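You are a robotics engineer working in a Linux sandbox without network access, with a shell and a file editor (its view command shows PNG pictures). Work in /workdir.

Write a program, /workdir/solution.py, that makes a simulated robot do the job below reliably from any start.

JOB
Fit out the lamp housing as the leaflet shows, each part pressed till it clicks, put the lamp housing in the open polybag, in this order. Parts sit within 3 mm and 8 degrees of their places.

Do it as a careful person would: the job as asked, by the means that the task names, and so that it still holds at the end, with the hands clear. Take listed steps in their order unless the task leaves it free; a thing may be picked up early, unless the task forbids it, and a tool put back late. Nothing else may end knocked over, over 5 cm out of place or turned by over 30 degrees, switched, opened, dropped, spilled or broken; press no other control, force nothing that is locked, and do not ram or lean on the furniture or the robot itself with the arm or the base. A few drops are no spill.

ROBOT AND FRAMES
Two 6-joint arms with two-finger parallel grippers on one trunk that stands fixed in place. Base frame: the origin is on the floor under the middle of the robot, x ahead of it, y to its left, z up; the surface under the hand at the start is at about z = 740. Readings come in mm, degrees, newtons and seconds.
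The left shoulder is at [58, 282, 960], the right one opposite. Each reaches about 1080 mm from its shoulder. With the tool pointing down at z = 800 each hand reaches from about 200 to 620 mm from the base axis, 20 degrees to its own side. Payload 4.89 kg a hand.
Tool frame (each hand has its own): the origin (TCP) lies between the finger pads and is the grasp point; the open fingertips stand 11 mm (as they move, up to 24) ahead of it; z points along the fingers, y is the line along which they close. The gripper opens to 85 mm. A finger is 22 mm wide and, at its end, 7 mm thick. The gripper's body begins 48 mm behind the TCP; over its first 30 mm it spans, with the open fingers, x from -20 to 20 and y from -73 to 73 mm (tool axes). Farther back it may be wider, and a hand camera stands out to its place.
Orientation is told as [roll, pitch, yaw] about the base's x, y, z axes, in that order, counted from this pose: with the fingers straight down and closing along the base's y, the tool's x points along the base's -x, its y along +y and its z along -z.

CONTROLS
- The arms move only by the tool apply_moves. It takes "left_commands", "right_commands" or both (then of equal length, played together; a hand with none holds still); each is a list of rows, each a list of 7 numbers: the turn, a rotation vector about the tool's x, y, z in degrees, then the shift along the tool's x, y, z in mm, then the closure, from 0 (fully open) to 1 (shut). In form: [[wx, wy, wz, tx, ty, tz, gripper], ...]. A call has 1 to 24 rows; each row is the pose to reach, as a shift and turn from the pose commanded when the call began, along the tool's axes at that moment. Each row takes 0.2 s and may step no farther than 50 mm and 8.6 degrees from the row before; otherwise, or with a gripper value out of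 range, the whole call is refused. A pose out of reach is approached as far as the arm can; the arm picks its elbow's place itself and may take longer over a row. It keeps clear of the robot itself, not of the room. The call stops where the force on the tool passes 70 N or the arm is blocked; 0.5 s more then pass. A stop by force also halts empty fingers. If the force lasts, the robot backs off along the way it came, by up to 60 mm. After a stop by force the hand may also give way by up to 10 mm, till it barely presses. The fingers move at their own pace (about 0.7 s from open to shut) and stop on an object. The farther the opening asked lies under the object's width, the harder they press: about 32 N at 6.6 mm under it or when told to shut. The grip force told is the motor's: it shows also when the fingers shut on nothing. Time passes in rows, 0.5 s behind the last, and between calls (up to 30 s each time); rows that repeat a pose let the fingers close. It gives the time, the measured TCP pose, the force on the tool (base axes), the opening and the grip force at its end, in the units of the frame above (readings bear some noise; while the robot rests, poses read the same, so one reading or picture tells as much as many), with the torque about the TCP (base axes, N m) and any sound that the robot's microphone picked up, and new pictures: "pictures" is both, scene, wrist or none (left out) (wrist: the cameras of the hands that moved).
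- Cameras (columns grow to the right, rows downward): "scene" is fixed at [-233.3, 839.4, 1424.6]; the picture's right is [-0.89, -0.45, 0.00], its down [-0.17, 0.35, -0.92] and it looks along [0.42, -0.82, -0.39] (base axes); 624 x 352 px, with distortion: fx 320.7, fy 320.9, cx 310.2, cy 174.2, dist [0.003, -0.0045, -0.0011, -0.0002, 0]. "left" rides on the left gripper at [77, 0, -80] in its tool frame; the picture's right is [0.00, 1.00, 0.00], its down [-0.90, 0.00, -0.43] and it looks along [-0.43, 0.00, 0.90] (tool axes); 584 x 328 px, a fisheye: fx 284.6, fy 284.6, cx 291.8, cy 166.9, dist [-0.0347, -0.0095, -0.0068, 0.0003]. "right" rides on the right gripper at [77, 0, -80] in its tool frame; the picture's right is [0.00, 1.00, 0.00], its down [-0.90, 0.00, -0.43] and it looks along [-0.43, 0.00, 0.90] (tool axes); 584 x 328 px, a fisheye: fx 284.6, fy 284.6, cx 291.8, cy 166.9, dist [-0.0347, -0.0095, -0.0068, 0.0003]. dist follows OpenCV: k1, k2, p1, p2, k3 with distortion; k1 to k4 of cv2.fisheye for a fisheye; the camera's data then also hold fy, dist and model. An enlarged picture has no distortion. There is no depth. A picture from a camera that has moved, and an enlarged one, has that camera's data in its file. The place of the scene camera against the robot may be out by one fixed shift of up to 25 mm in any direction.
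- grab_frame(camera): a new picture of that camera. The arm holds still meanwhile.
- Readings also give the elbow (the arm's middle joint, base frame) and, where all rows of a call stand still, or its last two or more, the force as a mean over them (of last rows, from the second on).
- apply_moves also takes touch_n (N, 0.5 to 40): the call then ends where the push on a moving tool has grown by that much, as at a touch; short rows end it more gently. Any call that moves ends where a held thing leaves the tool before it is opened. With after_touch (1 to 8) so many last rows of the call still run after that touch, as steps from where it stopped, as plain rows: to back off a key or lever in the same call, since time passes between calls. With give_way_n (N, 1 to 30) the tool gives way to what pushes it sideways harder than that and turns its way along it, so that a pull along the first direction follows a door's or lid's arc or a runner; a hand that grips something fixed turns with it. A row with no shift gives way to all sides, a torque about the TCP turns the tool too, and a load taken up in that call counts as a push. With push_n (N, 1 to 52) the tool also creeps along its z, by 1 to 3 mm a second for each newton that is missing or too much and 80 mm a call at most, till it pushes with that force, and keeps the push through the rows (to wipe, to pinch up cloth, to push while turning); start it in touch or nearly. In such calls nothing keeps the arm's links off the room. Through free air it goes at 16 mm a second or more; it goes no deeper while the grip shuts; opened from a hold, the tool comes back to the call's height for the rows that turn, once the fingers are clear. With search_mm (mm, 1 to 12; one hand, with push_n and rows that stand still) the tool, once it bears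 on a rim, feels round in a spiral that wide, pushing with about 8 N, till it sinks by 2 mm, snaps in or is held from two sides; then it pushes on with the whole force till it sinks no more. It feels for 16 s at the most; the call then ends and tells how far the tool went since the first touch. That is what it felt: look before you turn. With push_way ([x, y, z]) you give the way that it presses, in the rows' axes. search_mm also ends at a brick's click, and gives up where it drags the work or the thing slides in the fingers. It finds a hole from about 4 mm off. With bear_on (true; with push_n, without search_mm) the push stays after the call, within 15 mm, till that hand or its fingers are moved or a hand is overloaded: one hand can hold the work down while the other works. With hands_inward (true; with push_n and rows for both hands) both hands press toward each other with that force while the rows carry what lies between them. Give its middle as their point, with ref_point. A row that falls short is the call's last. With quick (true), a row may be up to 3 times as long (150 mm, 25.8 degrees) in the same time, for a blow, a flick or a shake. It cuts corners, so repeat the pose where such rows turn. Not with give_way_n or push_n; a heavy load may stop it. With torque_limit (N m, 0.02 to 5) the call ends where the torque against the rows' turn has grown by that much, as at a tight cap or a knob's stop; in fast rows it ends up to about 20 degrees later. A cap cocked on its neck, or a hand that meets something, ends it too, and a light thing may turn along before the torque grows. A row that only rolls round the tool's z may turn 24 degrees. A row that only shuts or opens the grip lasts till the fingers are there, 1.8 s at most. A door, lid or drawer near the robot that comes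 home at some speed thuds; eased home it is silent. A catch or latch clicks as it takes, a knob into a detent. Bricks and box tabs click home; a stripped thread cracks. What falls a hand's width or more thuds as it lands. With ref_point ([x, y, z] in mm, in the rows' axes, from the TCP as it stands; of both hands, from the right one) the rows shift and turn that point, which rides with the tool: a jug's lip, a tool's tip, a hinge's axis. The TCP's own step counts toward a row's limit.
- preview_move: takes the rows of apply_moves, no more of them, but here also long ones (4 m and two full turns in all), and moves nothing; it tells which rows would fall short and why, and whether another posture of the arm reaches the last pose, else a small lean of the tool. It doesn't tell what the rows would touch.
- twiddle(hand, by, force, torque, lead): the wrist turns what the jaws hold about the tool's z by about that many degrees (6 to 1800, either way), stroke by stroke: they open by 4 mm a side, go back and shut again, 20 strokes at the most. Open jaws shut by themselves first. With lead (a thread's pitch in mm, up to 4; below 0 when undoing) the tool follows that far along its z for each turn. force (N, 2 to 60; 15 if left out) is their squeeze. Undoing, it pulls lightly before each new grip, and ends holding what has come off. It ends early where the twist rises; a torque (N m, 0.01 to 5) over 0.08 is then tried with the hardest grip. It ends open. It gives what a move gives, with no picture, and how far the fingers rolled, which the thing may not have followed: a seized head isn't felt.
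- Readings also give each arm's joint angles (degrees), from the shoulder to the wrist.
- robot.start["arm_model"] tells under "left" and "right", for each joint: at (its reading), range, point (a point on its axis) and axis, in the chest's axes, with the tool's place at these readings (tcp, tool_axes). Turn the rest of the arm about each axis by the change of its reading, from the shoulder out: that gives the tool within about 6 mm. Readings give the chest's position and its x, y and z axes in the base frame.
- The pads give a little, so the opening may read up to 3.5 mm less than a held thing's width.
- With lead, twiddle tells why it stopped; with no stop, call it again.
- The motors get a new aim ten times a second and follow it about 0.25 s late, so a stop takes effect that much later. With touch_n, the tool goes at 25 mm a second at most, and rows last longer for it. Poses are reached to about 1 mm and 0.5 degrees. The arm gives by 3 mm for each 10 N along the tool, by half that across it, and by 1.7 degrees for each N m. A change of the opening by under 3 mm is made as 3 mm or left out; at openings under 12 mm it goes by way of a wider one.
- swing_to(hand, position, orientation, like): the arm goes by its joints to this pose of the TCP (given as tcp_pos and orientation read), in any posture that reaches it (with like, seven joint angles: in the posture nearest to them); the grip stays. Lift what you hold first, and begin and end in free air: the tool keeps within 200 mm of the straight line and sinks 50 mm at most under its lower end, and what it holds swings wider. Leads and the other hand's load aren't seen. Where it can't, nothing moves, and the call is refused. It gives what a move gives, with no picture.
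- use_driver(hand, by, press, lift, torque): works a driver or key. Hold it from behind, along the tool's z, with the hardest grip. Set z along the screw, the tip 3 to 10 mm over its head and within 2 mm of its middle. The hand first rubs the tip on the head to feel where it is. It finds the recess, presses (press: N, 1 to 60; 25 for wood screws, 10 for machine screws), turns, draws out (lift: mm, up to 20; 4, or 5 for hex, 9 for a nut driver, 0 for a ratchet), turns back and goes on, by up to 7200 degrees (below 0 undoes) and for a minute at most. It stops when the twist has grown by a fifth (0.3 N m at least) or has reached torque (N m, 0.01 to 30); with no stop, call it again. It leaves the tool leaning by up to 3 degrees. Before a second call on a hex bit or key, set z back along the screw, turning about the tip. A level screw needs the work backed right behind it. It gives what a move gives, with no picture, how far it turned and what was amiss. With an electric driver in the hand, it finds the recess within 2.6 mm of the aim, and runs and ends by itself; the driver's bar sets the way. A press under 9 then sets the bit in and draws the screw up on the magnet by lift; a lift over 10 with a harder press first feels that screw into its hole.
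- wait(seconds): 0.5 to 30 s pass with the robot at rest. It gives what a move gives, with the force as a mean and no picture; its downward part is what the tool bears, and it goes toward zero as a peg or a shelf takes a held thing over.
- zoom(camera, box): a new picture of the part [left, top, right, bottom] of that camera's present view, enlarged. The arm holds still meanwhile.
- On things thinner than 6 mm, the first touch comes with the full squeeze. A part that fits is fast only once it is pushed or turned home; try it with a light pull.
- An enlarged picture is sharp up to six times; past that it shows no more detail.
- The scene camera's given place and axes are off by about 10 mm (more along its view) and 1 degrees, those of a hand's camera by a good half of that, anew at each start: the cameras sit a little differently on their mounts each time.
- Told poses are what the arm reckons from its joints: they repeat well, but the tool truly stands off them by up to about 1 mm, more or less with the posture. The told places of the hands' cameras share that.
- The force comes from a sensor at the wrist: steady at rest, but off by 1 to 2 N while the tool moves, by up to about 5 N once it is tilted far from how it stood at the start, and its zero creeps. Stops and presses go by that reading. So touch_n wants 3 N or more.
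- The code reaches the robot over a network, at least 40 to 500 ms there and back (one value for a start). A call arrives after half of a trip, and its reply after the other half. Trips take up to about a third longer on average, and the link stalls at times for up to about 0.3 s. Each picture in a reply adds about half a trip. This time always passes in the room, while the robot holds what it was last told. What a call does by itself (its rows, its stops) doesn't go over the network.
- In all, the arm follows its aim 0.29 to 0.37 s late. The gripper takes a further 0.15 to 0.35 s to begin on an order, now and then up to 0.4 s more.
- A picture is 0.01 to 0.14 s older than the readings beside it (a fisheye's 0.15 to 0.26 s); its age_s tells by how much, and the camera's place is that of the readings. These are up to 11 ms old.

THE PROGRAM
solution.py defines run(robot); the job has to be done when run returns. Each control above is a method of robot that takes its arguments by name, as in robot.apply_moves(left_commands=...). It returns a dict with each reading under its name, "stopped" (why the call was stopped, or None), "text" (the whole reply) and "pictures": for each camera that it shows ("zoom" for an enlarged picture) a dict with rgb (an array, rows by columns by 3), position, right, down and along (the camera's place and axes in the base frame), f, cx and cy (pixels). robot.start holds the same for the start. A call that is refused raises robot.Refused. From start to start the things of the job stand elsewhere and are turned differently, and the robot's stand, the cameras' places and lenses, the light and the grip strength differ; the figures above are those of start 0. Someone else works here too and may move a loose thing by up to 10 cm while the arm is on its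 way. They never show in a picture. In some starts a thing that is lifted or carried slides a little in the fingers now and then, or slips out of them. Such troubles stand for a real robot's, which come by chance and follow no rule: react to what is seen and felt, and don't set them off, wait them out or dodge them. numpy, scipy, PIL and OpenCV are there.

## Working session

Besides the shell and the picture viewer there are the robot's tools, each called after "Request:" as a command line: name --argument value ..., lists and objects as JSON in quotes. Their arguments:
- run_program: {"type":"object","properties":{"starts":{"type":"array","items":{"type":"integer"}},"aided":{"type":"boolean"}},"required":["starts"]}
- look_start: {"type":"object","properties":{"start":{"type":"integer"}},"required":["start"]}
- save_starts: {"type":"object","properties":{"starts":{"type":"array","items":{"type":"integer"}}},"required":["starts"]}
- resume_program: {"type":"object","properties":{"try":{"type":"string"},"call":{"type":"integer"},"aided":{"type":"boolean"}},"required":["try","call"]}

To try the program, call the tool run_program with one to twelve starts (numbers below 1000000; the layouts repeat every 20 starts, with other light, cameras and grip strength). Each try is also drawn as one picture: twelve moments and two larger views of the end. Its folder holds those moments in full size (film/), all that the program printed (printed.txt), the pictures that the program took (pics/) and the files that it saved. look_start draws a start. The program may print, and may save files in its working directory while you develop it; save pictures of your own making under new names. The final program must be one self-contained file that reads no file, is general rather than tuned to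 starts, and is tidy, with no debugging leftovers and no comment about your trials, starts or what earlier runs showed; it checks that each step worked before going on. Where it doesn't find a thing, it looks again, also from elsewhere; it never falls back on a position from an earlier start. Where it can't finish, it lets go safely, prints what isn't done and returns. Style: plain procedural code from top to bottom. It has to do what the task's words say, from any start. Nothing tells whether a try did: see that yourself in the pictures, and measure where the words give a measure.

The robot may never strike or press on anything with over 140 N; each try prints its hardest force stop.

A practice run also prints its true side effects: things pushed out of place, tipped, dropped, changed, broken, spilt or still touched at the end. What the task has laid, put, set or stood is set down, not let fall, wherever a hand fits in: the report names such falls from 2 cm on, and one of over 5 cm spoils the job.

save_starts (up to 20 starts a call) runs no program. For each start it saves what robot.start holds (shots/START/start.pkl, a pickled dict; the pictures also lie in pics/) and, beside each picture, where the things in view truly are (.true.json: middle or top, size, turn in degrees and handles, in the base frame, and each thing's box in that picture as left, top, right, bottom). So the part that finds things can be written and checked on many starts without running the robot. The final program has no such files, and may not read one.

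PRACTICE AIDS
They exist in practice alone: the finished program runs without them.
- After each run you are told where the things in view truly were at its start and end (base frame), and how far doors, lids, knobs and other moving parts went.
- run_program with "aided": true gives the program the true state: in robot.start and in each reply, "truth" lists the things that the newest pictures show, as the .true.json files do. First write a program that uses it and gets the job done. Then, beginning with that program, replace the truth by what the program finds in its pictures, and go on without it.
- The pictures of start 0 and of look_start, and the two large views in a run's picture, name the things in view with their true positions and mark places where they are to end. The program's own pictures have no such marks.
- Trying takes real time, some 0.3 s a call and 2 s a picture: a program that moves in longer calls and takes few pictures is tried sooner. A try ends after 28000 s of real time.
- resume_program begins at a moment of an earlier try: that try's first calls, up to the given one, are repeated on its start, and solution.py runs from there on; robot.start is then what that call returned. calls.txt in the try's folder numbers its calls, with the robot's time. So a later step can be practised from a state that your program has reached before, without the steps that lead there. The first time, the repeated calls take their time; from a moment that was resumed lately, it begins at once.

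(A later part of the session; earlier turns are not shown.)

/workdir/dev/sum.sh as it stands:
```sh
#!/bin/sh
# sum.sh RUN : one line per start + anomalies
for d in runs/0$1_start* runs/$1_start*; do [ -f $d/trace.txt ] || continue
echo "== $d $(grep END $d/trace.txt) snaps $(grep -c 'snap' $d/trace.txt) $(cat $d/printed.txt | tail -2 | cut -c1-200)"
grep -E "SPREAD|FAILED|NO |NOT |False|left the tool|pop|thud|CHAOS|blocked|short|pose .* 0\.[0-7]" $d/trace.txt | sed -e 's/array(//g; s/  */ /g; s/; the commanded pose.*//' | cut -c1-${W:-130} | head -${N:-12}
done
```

```bash
cd /workdir && N=60 W=110 sh dev/sum.sh 36 | grep -v -E "CHAOS drop|SEAT FAILED|thud"; grep -l hardest runs/036*/trace.txt
```

```text
== runs/036_start12 1790.5 END cpu 185 calls 886 snaps 1 Not done: fitting the clip, fitting the grommet, fitting the block, fitting the cover, fitting the driver, bagging the housing
 189.8 CHAOS beside clip [373. 309.]
 208.6 ! right [401.1 319.7 952.3] F [-0.1, -0.4, -0.4] o 85.1 ['right hand out of reach, approached as far as
 210.6 ! right [401.2 319.9 949.9] F [0.0, 0.2, 0.5] o 85.1 ['right hand out of reach, approached as far as th
 304.8 CHAOS beside clip [400. 298.]
 320.3 ! right [404.7 321.2 952.2] F [-0.5, -0.1, 0.1] o 52.8 ['right hand out of reach, approached as far as 
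 322.3 ! right [404.8 322.4 951. ] F [-0.1, -0.6, 0.4] o 52.8 ['right hand out of reach, approached as far as 
 411.8 CHAOS beside clip [401. 298.]
 591.8 ! right [382.7 297.7 811.9] F [-0.2, -0.1, 0.5] o 24.0 ['right hand out of reach, approached as far as 
 593.4 ! right [382.7 297.8 811.8] F [-0.2, 0.0, 0.7] o 24.0 ['right hand out of reach, approached as far as t
 594.7 ! right [382.7 297.8 811.8] F [-0.1, 0.0, 0.9] o 24.0 ['right hand out of reach, approached as far as t
 595.9 ! right [382.7 297.8 811.8] F [-0.3, 0.0, 0.8] o 24.0 ['right hand out of reach, approached as far as t
 598.2 ! right [382.6 297.8 811.8] F [-0.4, -0.3, 0.8] o 24.0 ['right hand out of reach, approached as far as 
 598.2 TAKE FAILED o 24.0 grip N 0.1 missed [0. 0. 0.] call 263
 622.3 ! right [382.4 296.7 812.1] F [-0.5, 0.2, 0.3] o 24.0 ['right hand out of reach, approached as far as t
 623.8 ! right [382.3 296.8 812. ] F [-0.4, 0.0, 0.3] o 24.0 ['right hand out of reach, approached as far as t
 625.1 ! right [382.3 296.8 812. ] F [-0.6, 0.1, 0.4] o 24.0 ['right hand out of reach, approached as far as t
 626.4 ! right [382.3 296.8 812. ] F [-0.5, 0.1, 0.4] o 24.0 ['right hand out of reach, approached as far as t
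 628.6 ! right [382.3 296.8 812. ] F [-0.5, 0.0, 0.1] o 24.0 ['right hand out of reach, approached as far as t
 628.6 TAKE FAILED o 24.0 grip N 0.1 missed [0. 0. 0.] call 279
 652.6 ! right [382.8 297.8 812. ] F [-0.5, 0.0, 0.0] o 24.0 ['right hand out of reach, approached as far as t
 654.2 ! right [382.8 297.8 811.9] F [-0.7, 0.2, 0.1] o 24.0 ['right hand out of reach, approached as far as t
 655.4 ! right [382.8 297.8 811.9] F [-0.6, 0.0, -0.2] o 24.0 ['right hand out of reach, approached as far as 
 656.7 ! right [382.8 297.8 811.9] F [-0.6, 0.0, -0.1] o 24.0 ['right hand out of reach, approached as far as 
 659.0 ! right [382.8 297.8 811.9] F [-0.7, -0.1, 0.0] o 24.0 ['right hand out of reach, approached as far as 
 659.0 TAKE FAILED o 24.0 grip N 0.0 missed [0. 0. 0.] call 295
 682.5 ! right [382.5 296.8 811.6] F [-0.4, 0.2, 0.1] o 24.0 ['right hand out of reach, approached as far as t
 684.0 ! right [382.5 296.8 811.5] F [-0.8, 0.1, -0.1] o 24.0 ['right hand out of reach, approached as far as 
 685.3 ! right [382.4 296.8 811.5] F [-0.6, 0.0, 0.0] o 24.0 ['right hand out of reach, approached as far as t
 686.5 ! right [382.4 296.8 811.5] F [-0.6, 0.0, 0.3] o 24.0 ['right hand out of reach, approached as far as t
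 688.9 ! right [382.4 296.8 811.5] F [-0.5, 0.0, 0.2] o 24.0 ['right hand out of reach, approached as far as t
 688.9 TAKE FAILED o 24.0 grip N 0.0 missed [0. 0. 0.] call 311
 712.0 ! right [382.5 297.2 811.9] F [-0.2, -0.1, 0.2] o 24.0 ['right hand out of reach, approached as far as 
 713.5 ! right [382.4 297.2 811.8] F [-0.7, 0.1, 0.2] o 24.0 ['right hand out of reach, approached as far as t
 714.8 ! right [382.4 297.2 811.8] F [-0.6, 0.3, 0.3] o 24.0 ['right hand out of reach, approached as far as t
 716.0 ! right [382.4 297.2 811.8] F [-0.6, -0.3, 0.1] o 24.0 ['right hand out of reach, approached as far as 
 718.3 ! right [382.4 297.2 811.8] F [-0.7, 0.1, -0.1] o 24.0 ['right hand out of reach, approached as far as 
 718.3 TAKE FAILED o 24.0 grip N 0.0 missed [0. 0. 0.] call 327
 741.8 ! right [382.4 297.2 811.7] F [-0.4, -0.1, 0.4] o 24.0 ['right hand out of reach, approached as far as 
 743.4 ! right [382.4 297.2 811.7] F [-0.5, -0.1, 0.1] o 24.0 ['right hand out of reach, approached as far as 
 744.6 ! right [382.4 297.2 811.7] F [-0.3, 0.1, 0.0] o 24.0 ['right hand out of reach, approached as far as t
 745.9 ! right [382.4 297.2 811.7] F [-0.5, -0.1, 0.1] o 24.0 ['right hand out of reach, approached as far as 
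 748.2 ! right [382.4 297.2 811.7] F [-0.7, 0.1, 0.1] o 24.0 ['right hand out of reach, approached as far as t
 748.2 TAKE FAILED o 24.0 grip N 0.0 missed [0. 0. 0.] call 343
 771.8 ! right [382.9 296.9 812.7] F [-0.8, -0.2, 0.4] o 24.0 ['right hand out of reach, approached as far as 
 773.4 ! right [382.9 297. 812.6] F [-0.9, 0.2, 0.7] o 24.0 ['right hand out of reach, approached as far as th
 774.6 ! right [382.9 297. 812.6] F [-0.6, 0.2, 0.3] o 24.0 ['right hand out of reach, approached as far as th
 775.9 ! right [382.9 297. 812.6] F [-0.7, 0.0, 0.5] o 24.0 ['right hand out of reach, approached as far as th
 778.2 ! right [382.9 297. 812.6] F [-0.5, -0.2, 0.3] o 24.0 ['right hand out of reach, approached as far as t
 778.2 TAKE FAILED o 24.0 grip N 0.0 missed [0. 0. 0.] call 359
 801.7 ! right [382. 296.6 812.5] F [-0.7, 0.1, 0.1] o 24.0 ['right hand out of reach, approached as far as th
 803.3 ! right [381.9 296.6 812.4] F [-0.7, -0.1, 0.2] o 24.0 ['right hand out of reach, approached as far as 
 804.5 ! right [381.9 296.7 812.4] F [-0.7, 0.0, 0.4] o 24.0 ['right hand out of reach, approached as far as t
 805.8 ! right [381.9 296.6 812.4] F [-0.7, 0.4, 0.2] o 24.0 ['right hand out of reach, approached as far as t
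 808.1 ! right [381.9 296.6 812.4] F [-0.5, -0.1, 0.4] o 24.0 ['right hand out of reach, approached as far as 
== runs/036_start16 1288.7 END cpu 132 calls 502 snaps 1 Not done: fitting the clip, fitting the grommet, fitting the block, fitting the cover, fitting the driver, bagging the housing
 199.7 CHAOS beside cover [782. 369.]
 337.2 CHAOS beside cover [781. 364.]
 381.1 pose clip left 0.47 ([645. , 107.9, 743.3]), [-19., -0., -98.]), 36) views [44, 45, 46] call 150
 391.6 SPREAD [787. 374.] view 48 left width 17 cost -1.03 at [812. 391.] to [697. 155.]
 473.3 CHAOS beside clip [1000. 557.]
 495.5 pose clip left 0.22 ([1086.1, 573.1, 759.4]), [100., 0., 0.]), -110) views [57, 58, 59] call 199
 508.2 SPREAD [942. 564.] view 62 left width 16 cost -0.63 at [936. 556.] to [697. 155.]
 738.3 pose clip left 0.48 ([644.6, 108.7, 743.3]), [-19., -0., -98.]), 40) views [82, 83, 84] call 300
 748.2 SPREAD [777. 360.] view 86 left width 20 cost -0.60 at [774. 326.] to [697. 155.]
 769.5 TAKE FAILED o 30.0 grip N 0.0 missed [0. 0. 0.] call 312
 813.0 NO VIEWPOINT ('right', [734.6, -48.8, 747. ]), 220, 0, 56, True)
 844.0 pose clip left 0.47 ([644.8, 106.4, 743.3]), [-19., 0., -98.]), -39) views [99, 100, 101] call 346
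 850.3 SPREAD [784. 364.] view 102 left width 48 cost -0.58 at [786. 372.] to [697. 155.]
 936.0 ! left [686.3 -73.2 844. ] F [-0.6, 0.7, -0.7] o 0.0 ['stopped in row 19 (left hand): the held thing le
 972.6 pose clip left 0.52 ([711. , 164.8, 744.6]), [ 5., -0., -100.]), 89) views [112, 113, 114] call 396
 988.7 SPREAD [583. -73.] view 116 None
1017.1 SPREAD [583. -73.] view 120 None
1045.4 SPREAD [583. -73.] view 124 None
1073.7 SPREAD [584. -73.] view 128 None
1103.4 SPREAD [584. -73.] view 132 None
1133.1 SPREAD [584. -73.] view 136 None
1162.9 SPREAD [584. -73.] view 140 None
1191.6 SPREAD [584. -73.] view 144 None
1220.9 SPREAD [584. -73.] view 148 None
1252.2 SPREAD [584. -73.] view 152 None
1281.4 SPREAD [584. -73.] view 156 None
== runs/036_start2 1664.5 END cpu 99 calls 699 snaps 6 
 201.2 CHAOS beside cover [573. 476.]
 277.6 CHAOS beside block [481. 98.]
 394.3 CHAOS beside clip [478. 118.]
 444.2 NO VIEWPOINT ('left', [683.5, 50.1, 747. ]), 220, 0, 56, True)
 452.4 SPREAD [473. 106.] view 58 left width 9 cost -0.75 at [446. 110.] to [621. 305.]
 873.0 CHAOS beside cover [519. 500.]
 894.0 ! right [449.1 392.7 926.5] F [-0.4, -0.5, 0.5] o 85.2 ['right hand out of reach, approached as far as 
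1087.1 CHAOS beside driver [693. 229.]
1352.3 CHAOS beside driver [690. 226.]
== runs/036_start5 1645.1 END cpu 183 calls 780 snaps 2 Not done: fitting the grommet, fitting the block, fitting the cover, fitting the driver, bagging the housing
 174.1 CHAOS beside block [660. 425.]
 285.4 CHAOS beside clip [659. 458.]
 449.4 CHAOS beside driver [ 816. -138.]
 857.2 ! left [948.2 290.3 939.7] F [0.2, -0.3, -0.9] o 17.5 ['left hand out of reach, approached as far as th
 858.5 CHAOS beside cover [984. 319.]
 869.6 ! left [946.5 289.8 948.6] F [0.3, -0.7, -1.2] o 32.0 ['left hand out of reach, approached as far as th
 880.1 NO VIEWPOINT ('right', [1011.4, 328.5, 747. ]), 180, 0, 86, True)
 880.1 NO VIEWPOINT ('right', [1011.4, 328.5, 747. ]), 180, 0, 86, False)
 880.1 NO VIEWPOINT ('right', [1011.4, 328.5, 747. ]), 180, -55, 56, True)
 880.1 NO VIEWPOINT ('right', [1011.4, 328.5, 747. ]), 180, -55, 56, False)
 880.1 NO VIEWPOINT ('right', [1011.4, 328.5, 747. ]), 180, 55, 56, True)
 880.1 NO VIEWPOINT ('right', [1011.4, 328.5, 747. ]), 180, 55, 56, False)
 880.1 pose grommet right 0.00 ([1011.4, 328.5, 749.2]), [ 0., 0., 100.]), 0) views [104, 105, 106] call 419
 896.0 SPREAD [956. 260.] view 109 None
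 927.0 NO VIEWPOINT ('left', [634.6, 98.3, 747. ]), 220, 0, 56, True)
 963.8 NO VIEWPOINT ('left', [634.6, 98.3, 747. ]), 220, 0, 56, True)
 972.2 SPREAD [ 996. -242.] view 129 right width 13 cost -0.06 at [ 957. -250.] to [672. 230.]
 995.4 TAKE FAILED o 22.8 grip N 0.0 missed [-0. 0. 0.] call 479
1020.1 pose grommet left 0.50 ([600.7, 298.4, 749.6]), [77., 0., 64.]), 0) views [133, 134, 135] call 492
1028.0 SPREAD [410. 112.] view 137 right width 37 cost -0.76 at [399. 118.] to [672. 230.]
1098.9 NO VIEWPOINT ('left', [634.6, 98.3, 747. ]), 220, 0, 56, True)
1135.6 NO PLAN
1143.8 SPREAD [925. 294.] view 154 None
1169.7 pose grommet left 0.76 ([922.5, 288. , 749. ]), [100., -0., -0.]), -37) views [156, 157, 158] call 559
1197.9 pose grommet left 0.76 ([922.5, 287.9, 749. ]), [100., -0., 0.]), -37) views [160, 161, 162] call 569
1228.5 NO PLAN
1236.8 SPREAD [925. 294.] view 167 None
1251.2 pose grommet left 0.51 ([610.7, 299.1, 749. ]), [100., -0., 0.]), 6) views [169, 170, 171] call 590
1282.3 pose grommet left 0.75 ([922.3, 288.3, 749. ]), [100., -0., -0.]), -39) views [174, 175, 176] call 602
1287.7 SPREAD [925. 294.] view 177 None
1318.7 NO VIEWPOINT ('left', [634.6, 98.3, 747. ]), 220, 0, 56, True)
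1336.5 pose grommet left 0.54 ([599.1, 297.7, 749.6]), [77., -0., 64.]), -179) views [188, 189, 190] call 632
1345.7 SPREAD [925. 294.] view 192 None
1371.0 pose grommet left 0.75 ([922.4, 288.1, 749. ]), [100., -0., -0.]), -39) views [194, 195, 196] call 646
1391.0 pose grommet left 0.02 ([664.4, 424.3, 749.3]), [ 0., 0., -100.]), -83) views [199, 200, 201] call 656
1398.1 SPREAD [925. 294.] view 202 None
1431.6 NO VIEWPOINT ('left', [634.6, 98.3, 747. ]), 220, 0, 56, True)
1443.3 SPREAD [925. 294.] view 214 None
1467.0 pose grommet left 0.10 ([674.9, 237.5, 749. ]), [100., -0., 0.]), 1) views [218, 219, 220] call 696
1473.8 SPREAD [925. 294.] view 221 None
1488.6 pose grommet left 0.02 ([657.3, 424.1, 749.3]), [ 0., -0., -100.]), 27) views [223, 224, 225] call 706
1506.3 pose grommet left 0.48 ([598.4, 299.3, 749. ]), [100., 0., 0.]), -59) views [228, 229, 230] call 716
1512.3 SPREAD [925. 294.] view 231 None
1540.7 NO PLAN
1563.2 pose grommet left 0.23 ([674.4, 236.9, 749. ]), [100., -0., 0.]), -1) views [238, 239, 240] call 739
1568.0 SPREAD [927. 293.] view 241 None
1598.9 NO VIEWPOINT ('left', [634.6, 98.3, 747. ]), 220, 0, 56, True)
1615.9 pose grommet left 0.48 ([596.9, 298.8, 749. ]), [100., 0., 0.]), -57) views [252, 253, 254] call 769
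1632.6 pose grommet left 0.54 ([598.9, 297.4, 749.6]), [77., -0., 64.]), -178) views [256, 257, 258] call 777
1639.8 SPREAD [927. 293.] view 259 None
runs/036_start5/trace.txt
```

```bash
cd /workdir; ls; wc -l src/*.py; cat build.sh
```

```text
__pycache__
build.sh
dev
pics
runs
shots
solution.py
src
start0
v
   96 src/a_head.py
   51 src/b_shapes.py
  212 src/c_arm.py
  102 src/d_see.py
  118 src/e_housing.py
  115 src/f_fit.py
  124 src/g_bench.py
   88 src/h_parts.py
  194 src/i_plan.py
  178 src/j_search.py
  118 src/k_hands.py
  138 src/l_job.py
 1534 total
#!/bin/sh
# sh build.sh -> traced dev build; sh build.sh final -> clean; sh build.sh chaos 'MODE="tumble";SEED=0;DROPS={...}'
cd /workdir
if [ "$1" = final ]; then cat src/[a-z]_*.py > solution.py; else cat src/[a-z]_*.py dev/trace.py > solution.py; fi
if [ "$1" = chaos ]; then echo "$2" >> solution.py; cat dev/chaos.py >> solution.py; fi
python3 -m py_compile solution.py && wc -l solution.py
```

```bash
cd /workdir; cat src/a_head.py src/b_shapes.py src/c_arm.py
```

```text
"""Fits out the lamp housing as the leaflet shows, then sets it down in the open polybag.

Lengths are in mm and angles in degrees. A pose is a 4 x 4 matrix, in the base frame unless said otherwise.
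"""
from functools import lru_cache
from itertools import product

import cv2
import numpy as np
from numpy.linalg import inv, norm
from scipy.optimize import least_squares
from scipy.spatial import ConvexHull
from scipy.spatial.transform import Rotation

X, Y, UP = np.eye(3)
TABLE = 740.0
HANDS = ("left", "right")
# The ways in which a fit may move a pose: each row is a shift and a turn.
FREE = np.eye(6)
SLIDING = FREE[[0, 1, 5]]

readings = {}   # the newest readings of the robot
jaws = {}       # hand: the opening last asked for
loads = {}      # hand: the corners of the part that it holds, in the tool's frame
cameras = {}    # hand: the data of its camera
things = {}     # name: pose of what has been found
bench = {}      # the map of the bench top
obstacles = {}  # name: the convex pieces of a body to keep clear of
clicks = []     # True for each part heard to snap in, False for each heard to pop out again


# ---------------------------------------------------------------- geometry

def unit(vector):
    return np.asarray(vector, float) / norm(vector)


def shift(*offset):
    pose = np.eye(4)
    pose[:3, 3] = np.hstack(offset)
    return pose


def turn(axis, degrees):
    pose = np.eye(4)
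    pose[:3, :3] = Rotation.from_rotvec(unit(axis) * degrees, degrees=True).as_matrix()
    return pose


def frame(origin, y, z):
    pose = shift(origin)
    pose[:3, :3] = np.c_[np.cross(y, z), y, z]
    return pose


def apply(pose, points):
    return np.asarray(points, float) @ pose[:3, :3].T + pose[:3, 3]


def rotation_vector(pose):
    return Rotation.from_matrix(pose[:3, :3]).as_rotvec(degrees=True)


def heading(vector):
    return np.degrees(np.arctan2(vector[1], vector[0]))


def angle_between(a, b):
    return np.degrees(np.arccos(np.clip(unit(a) @ unit(b), -1, 1)))


def box(xs, ys, zs):
    return np.array(list(product(xs, ys, zs)), float)


def prism(profile, *ys):
    return np.array([(x, y, z) for x, z in profile for y in ys], float)


def circle(radius, corners=24):
    angles = np.arange(corners) * 2 * np.pi / corners
    return radius * np.c_[np.cos(angles), np.sin(angles)]


def lathe(*rings):
    """A round body from (radius, height) pairs."""
    return np.array([(x, y, z) for radius, z in rings for x, y in circle(radius)])


def rounded_box(length, width, height, radius):
    """A box about its middle, with rounded edges."""
    bulge = [radius * unit(way) for way in product((0, 1), repeat=3) if any(way)]
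    corner = np.array([length, width, height]) / 2 - radius + bulge
    return np.vstack([corner * signs for signs in product((-1, 1), repeat=3)])


# ---------------------------------------------------------------- shapes of the things, as lists of convex pieces

# The clip is drawn as fitted: origin between its lugs, x outward. FLAT lays it lugs down about its middle.
FLAT = shift(-16.1, 0, -0.4) @ turn(Y, -48.5)
CLIP_SIDES = [(circle(3.35, 10), 5.1), ([(1, 3), (2.9, 3), (14.5, -11.3), (10.7, -14), (3.05, -1.6)], 5.6),
              ([(14.5, -11.3), (19.15, -22.8), (16.75, -24.2), (10.7, -14)], 5.6)]
CLIP_BLADE = [[(3.05, -1.6), (4.4, -0.7), (12, -13.2), (10.7, -14)],
              [(10.7, -14), (12, -13.2), (18.55, -23.15), (19.85, -25.5), (19.55, -27.7), (16.75, -24.2)],
              [(19.85, -25.5), (23.05, -27.1), (21.55, -28.25), (19.55, -27.7)]]
CLIP = ([prism(profile, side * inner, side * 6.9) for side in (-1, 1) for profile, inner in CLIP_SIDES]
        + [prism(profile, -6.9, 6.9) for profile in CLIP_BLADE])

# Each part has its origin in its middle and z up as it stands ready to be taken.
SHAPES = {
    "clip": [apply(FLAT, piece) for piece in CLIP],
    "grommet": [lathe((4.8, -9.25), (4.8, -4)), lathe((9, -4.25), (9, 7.2), (7, 9.25))],
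    "block": [rounded_box(30, 20, 16, 1.2)],
    "cover": [rounded_box(42, 32, 22, 2.5)],
    "driver": [rounded_box(66, 32, 22, 2)],
}
GROMMET_TILTS = (0, 50, 90, 180)  # it rests on its stem, on stem and head, on its side or on its head
SIZES = {kind: np.ptp(np.vstack(pieces), axis=0) for kind, pieces in SHAPES.items()}

# The housing's frame has its origin on the axis, level with the screw heads, and the lifting tab toward -y.
HOUSING_HEIGHT = 69.8
SCREWS = box((-13.5, 13.5), (-66.8, 66.8), (0,))
BOSSES = box((-33,), (-34, 34), (0,))
HOUSING = [lathe((86, -40), (86, -35)), lathe((76, -35), (73, 0.5)), box((-50, 50), (-42, 34), (0, 24.5))]
SEATS = {
    "clip": [turn(UP, side) @ shift(66.8, 0, -3.8) @ inv(FLAT) for side in (90, -90)],
    "grommet": [shift(0, 0, 3) @ turn(UP, 90)],
    "block": [shift(-34, 0, 8.2) @ turn(UP, 90)],
    "cover": [shift(-34, 0, 11.2) @ turn(UP, 90)],
    "driver": [shift(33, 0, 11.2) @ turn(UP, -90)],
}
TAB_THICKNESS = 2.5
TAB_GRIP = shift(0, -40, 29.4) @ turn(Y, 180)
NEST = [box((-53, 53), (-92, 92), (-70, -40)), box((-14, 14), (-119, 119), (-70, -65))]

# The leaflet's frame has its origin in the middle of its front edge, with x toward the back.
LEAFLET = [np.vstack([box((0, 193), (-210, 210), (0,)), box((96,), (-210, 210), (265,))])]
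BAG = [box((-115, 115), (-115, 115), (0, 110))]
BOARD = [box((-32, 32), (-75, 75), (0, 7.8))]
STEEL_TABS = [box((-9, 14), (side * 75, side * 97), (0, 2)) for side in (-1, 1)]
RACK = (BOARD + STEEL_TABS + [lathe((5, 0), (5, 5)) + (2.5, y, 0) for y in (-87, 87)]
        + [box(xs, (y - 5, y + 5), (0, top)) for xs, top in (((7, 22), 34), ((-20, -15.5), 10)) for y in (-50, 0)]
        + [lathe((8, 0), (8, 17)) + (3, 50, 0)])
BODIES = {"housing": HOUSING, "nest": NEST, "leaflet": LEAFLET, "bag": BAG, "rack": RACK}
LARGE = ("housing", "nest", "leaflet", "bag")


# ---------------------------------------------------------------- the arms: reach and room

def tool_pose(hand):
    pose = shift(readings[hand + "_tcp_pos"])
    pose[:3, :3] = Rotation.from_euler("xyz", readings[hand + "_orientation"], degrees=True).as_matrix()
    return pose @ turn(Y, 180)


def arm_base(hand):
    return np.array([60, 420 if hand == "left" else -420, 960])


def wrist_of(hand, position, z):
    """The wrist's middle, the level direction in which the arm points and the axis of the wrist's middle joint."""
    wrist = position - 242 * z
    span = wrist - arm_base(hand)
    aim = np.radians(heading(span)) + np.sign(arm_base(hand)[1]) * np.arcsin(min(1, 134 / norm(span[:2])))
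    ahead = np.array([np.cos(aim), np.sin(aim), 0])
    return wrist, ahead, unit(np.cross(z, np.cross(UP, ahead)))


def spin_of(hand, pose):
    """The last joint's angle; at 0 the camera is on the robot's side of the tool."""
    link = wrist_of(hand, pose[:3, 3], pose[:3, 2])[2]
    return np.degrees(np.arctan2(link @ pose[:3, 1], -link @ pose[:3, 0]))


def spare_reach(hand, pose):
    """How far the arm is from being stretched out at this pose; below 0 if it cannot take the pose."""
    wrist, ahead, link = wrist_of(hand, pose[:3, 3], pose[:3, 2])
    span = wrist - 100 * link - arm_base(hand)
    if abs(spin_of(hand, pose)) > 163 or span @ ahead < 200 or pose[2, 2] > -0.25:
        return -1
    return 808 - np.hypot(span @ ahead, span[2])


def tip_depth(opening):
    """How far the fingertips stand ahead of the TCP."""
    return np.interp(opening, [16, 28.5, 40.6, 55.4, 70.6, 85], [24.2, 23.6, 22.3, 20, 16.2, 10.8])


def finger_shape(opening):
    tip, half = tip_depth(opening), opening / 2
    blocks = [(11, 0, 7, 0, 37.5), (7.5, 7, 13.5, 6, 40), (15, 0, 30, 38, 56)]
    return [box((-x, x), (side * (half + y0), side * (half + y1)), (tip - z0, tip - z1))
            for side in (-1, 1) for x, y0, y1, z0, z1 in blocks]


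def palm_shape(opening):
    half = max(62, opening / 2 + 32)
    return [box((-20, 20), (-half, half), (-32, -80)), box((-38, 38), (-42, 42), (-80, -190)),
            box((38, 99), (-22, 22), (-76, -115)), box((-51, -28), (-22, 22), (-80, -120))]


def skin(corners, spacing):
    """Points on the surface of a box."""
    low, high = corners.min(0), corners.max(0)
    points = box(*[np.linspace(a, b, int((b - a) / spacing) + 2) for a, b in zip(low, high)])
    return points[((points == low) | (points == high)).any(1)]


@lru_cache(None)
def gripper_points(opening):
    return np.vstack([skin(piece, 8) for piece in finger_shape(opening)]
                     + [skin(piece, 15) for piece in palm_shape(opening)])


def add_obstacle(name, pieces, pose):
    obstacles[name] = [ConvexHull(apply(pose, piece)) for piece in pieces]


def note(name, pose):
    things[name] = pose
    add_obstacle(name, BODIES[name], pose)


def gap_to_obstacles(points, ignore=(), most=40):
    """For each point its distance from the nearest obstacle, or a little less."""
    gap = np.full(len(points), float(most))
    for name, hulls in obstacles.items():
        for hull in hulls if name not in ignore else ():
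            boxed = np.maximum(hull.min_bound - points, points - hull.max_bound).max(1)
            near = boxed < gap
            if near.any():
                planes = (points[near] @ hull.equations[:, :3].T + hull.equations[:, 3]).max(1)
                gap[near] = np.minimum(gap[near], np.maximum(planes, boxed[near]))
    return gap


def arm_balls(hand, pose):
    """The middles and radii of balls that hold the wrist and the forearm."""
    wrist, ahead, link = wrist_of(hand, pose[:3, 3], pose[:3, 2])
    joint = wrist - 100 * link
    end = joint + np.sign(arm_base(hand)[1]) * 127 * np.cross(UP, ahead)
    span = end - arm_base(hand)
    bend = np.arccos(np.clip((span @ span + 392 ** 2 - 425 ** 2) / (2 * 392 * norm(span)), -1, 1))
    slope = bend - np.arctan2(span[2], span @ ahead)
    forearm = end + np.outer((70, 140, 210, 280), np.sin(slope) * UP - np.cos(slope) * ahead)
    return np.vstack([wrist, joint, end, forearm]), np.array([64, 64, 74, 54, 54, 54, 58])


def room(hand, pose, opening, ignore=()):
    """The least gap between the obstacles and the arm with its load; 4 mm less behind the fingers."""
    points = np.vstack([gripper_points(round(opening)), loads.get(hand, np.zeros(3))])
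    middles, radii = arm_balls(hand, pose)
    return min((gap_to_obstacles(apply(pose, points), ignore) - 4 * (points[:, 2] < -14)).min(),
               (gap_to_obstacles(middles, most=110) - radii).min())


# ---------------------------------------------------------------- the arms: moves

def play(robot, hand, steps, **options):
    """One call of apply_moves; the steps are poses in the frame of the tool."""
    closure = float(np.clip(1 - jaws[hand] / 85, 0, 1))
    rows = [[*map(float, rotation_vector(step)), *map(float, step[:3, 3]), closure] for step in steps]
    reply = robot.apply_moves(**{hand + "_commands": rows}, **options)
    readings.update(reply)
    clicks.extend(sound == "snap" for sound in ("snap", "pop") if sound in reply["text"])
    return reply


def way_between(hand, start, goal, stride):
    """Poses along the straight line, with the wrist turning the way that its joint allows."""
    spins = spin_of(hand, start), spin_of(hand, goal)
    count = int(max(norm(goal[:3, 3] - start[:3, 3]) / stride, norm(rotation_vector(inv(start) @ goal)) / 7)) + 1
    while True:
        way = [start]
        for share in np.arange(1, count + 1) / count:
            blend = (1 - share) * start + share * goal
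            position, z = blend[:3, 3], unit(blend[:3, 2])
            x = -apply(turn(z, spins[0] + share * (spins[1] - spins[0])), wrist_of(hand, position, z)[2])
            way.append(frame(position, np.cross(z, x), z))
        if max(norm(rotation_vector(inv(a) @ b)) for a, b in zip(way, way[1:])) < 8:
            return way
        count += 1 + count // 6


def move(robot, hand, *goals, stride=45, rest=1, **options):
    """Goes through the goals in straight lines. Returns why the robot stopped short, or None."""
    way = [tool_pose(hand)]
    for goal in goals:
        if len(way) == 1 or not np.allclose(goal, way[-1]):
            way += way_between(hand, way[-1], goal, stride)[1:]
    way += [way[-1]] * rest
    for first in range(0, len(way) - 1, 24):
        reply = play(robot, hand, [inv(way[first]) @ pose for pose in way[first + 1:first + 25]], **options)
        if reply["stopped"]:
            return reply["stopped"]
    return None


def set_jaws(robot, hand, opening):
    jaws[hand] = opening
    play(robot, hand, [np.eye(4)] * 2)


def raised(pose, height):
    """The pose, lifted so that the TCP is at least this high over the table."""
    return shift(0, 0, max(0, TABLE + height - pose[2, 3])) @ pose


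def travel(robot, hand, goal, rest=1):
    """Goes to the goal by the lowest route that has room; with a load, slowly and only over the bench."""
    start, opening = tool_pose(hand), readings[hand + "_opening"]
    best = (-np.inf, None)
    for height, back in product((0, 80, 115, 150, 200, 270), (0, 60, 150)):
        route = [shift(-back, 0, 0) @ raised(pose, height) for pose in (start, goal)] + [goal]
        way = [pose for a, b in zip([start] + route, route) for pose in way_between(hand, a, b, 25)[1:]]
        slack = np.inf
        for pose in way:
            away = min(norm(pose[:3, 3] - end[:3, 3]) for end in (start, goal))
            slack = min(slack, room(hand, pose, opening) - min(20, away / 3))
            if spare_reach(hand, pose) < -5:
                slack = min(slack, -50)
            if hand in loads and inland(pose[:3, 3]) < min(100, away):
                slack = min(slack, -5)
            if slack <= best[0]:
                break
        if slack > best[0]:
            best = (slack, route)
        if slack > 0:
            break
    return move(robot, hand, *best[1], stride=25 if hand in loads else 45, rest=rest)


def park(robot, hand):
    place = shift(400, 1.1 * arm_base(hand)[1], TABLE + 400) @ turn(Y, 180)
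    if norm(tool_pose(hand)[:3, 3] - place[:3, 3]) > 10:
        travel(robot, hand, place, rest=0)


def go_to(robot, hand, goal):
    """Travels to the goal with the other arm out of the way."""
    park(robot, "right" if hand == "left" else "left")
    return travel(robot, hand, goal, rest=2)


def lower(robot, hand, goal, *heights):
    """Sinks to these heights over the goal, correcting the aim at each, until something is touched."""
    for height in heights:
        stopped = move(robot, hand, shift(0, 0, height) @ goal, stride=2.5, touch_n=3.5)
        if stopped:
            return stopped
    return None


def rise(robot, hand, height):
    return move(robot, hand, shift(0, 0, height) @ tool_pose(hand), stride=12)


def height_over(hand, goal):
    return tool_pose(hand)[2, 3] - goal[2, 3]
```

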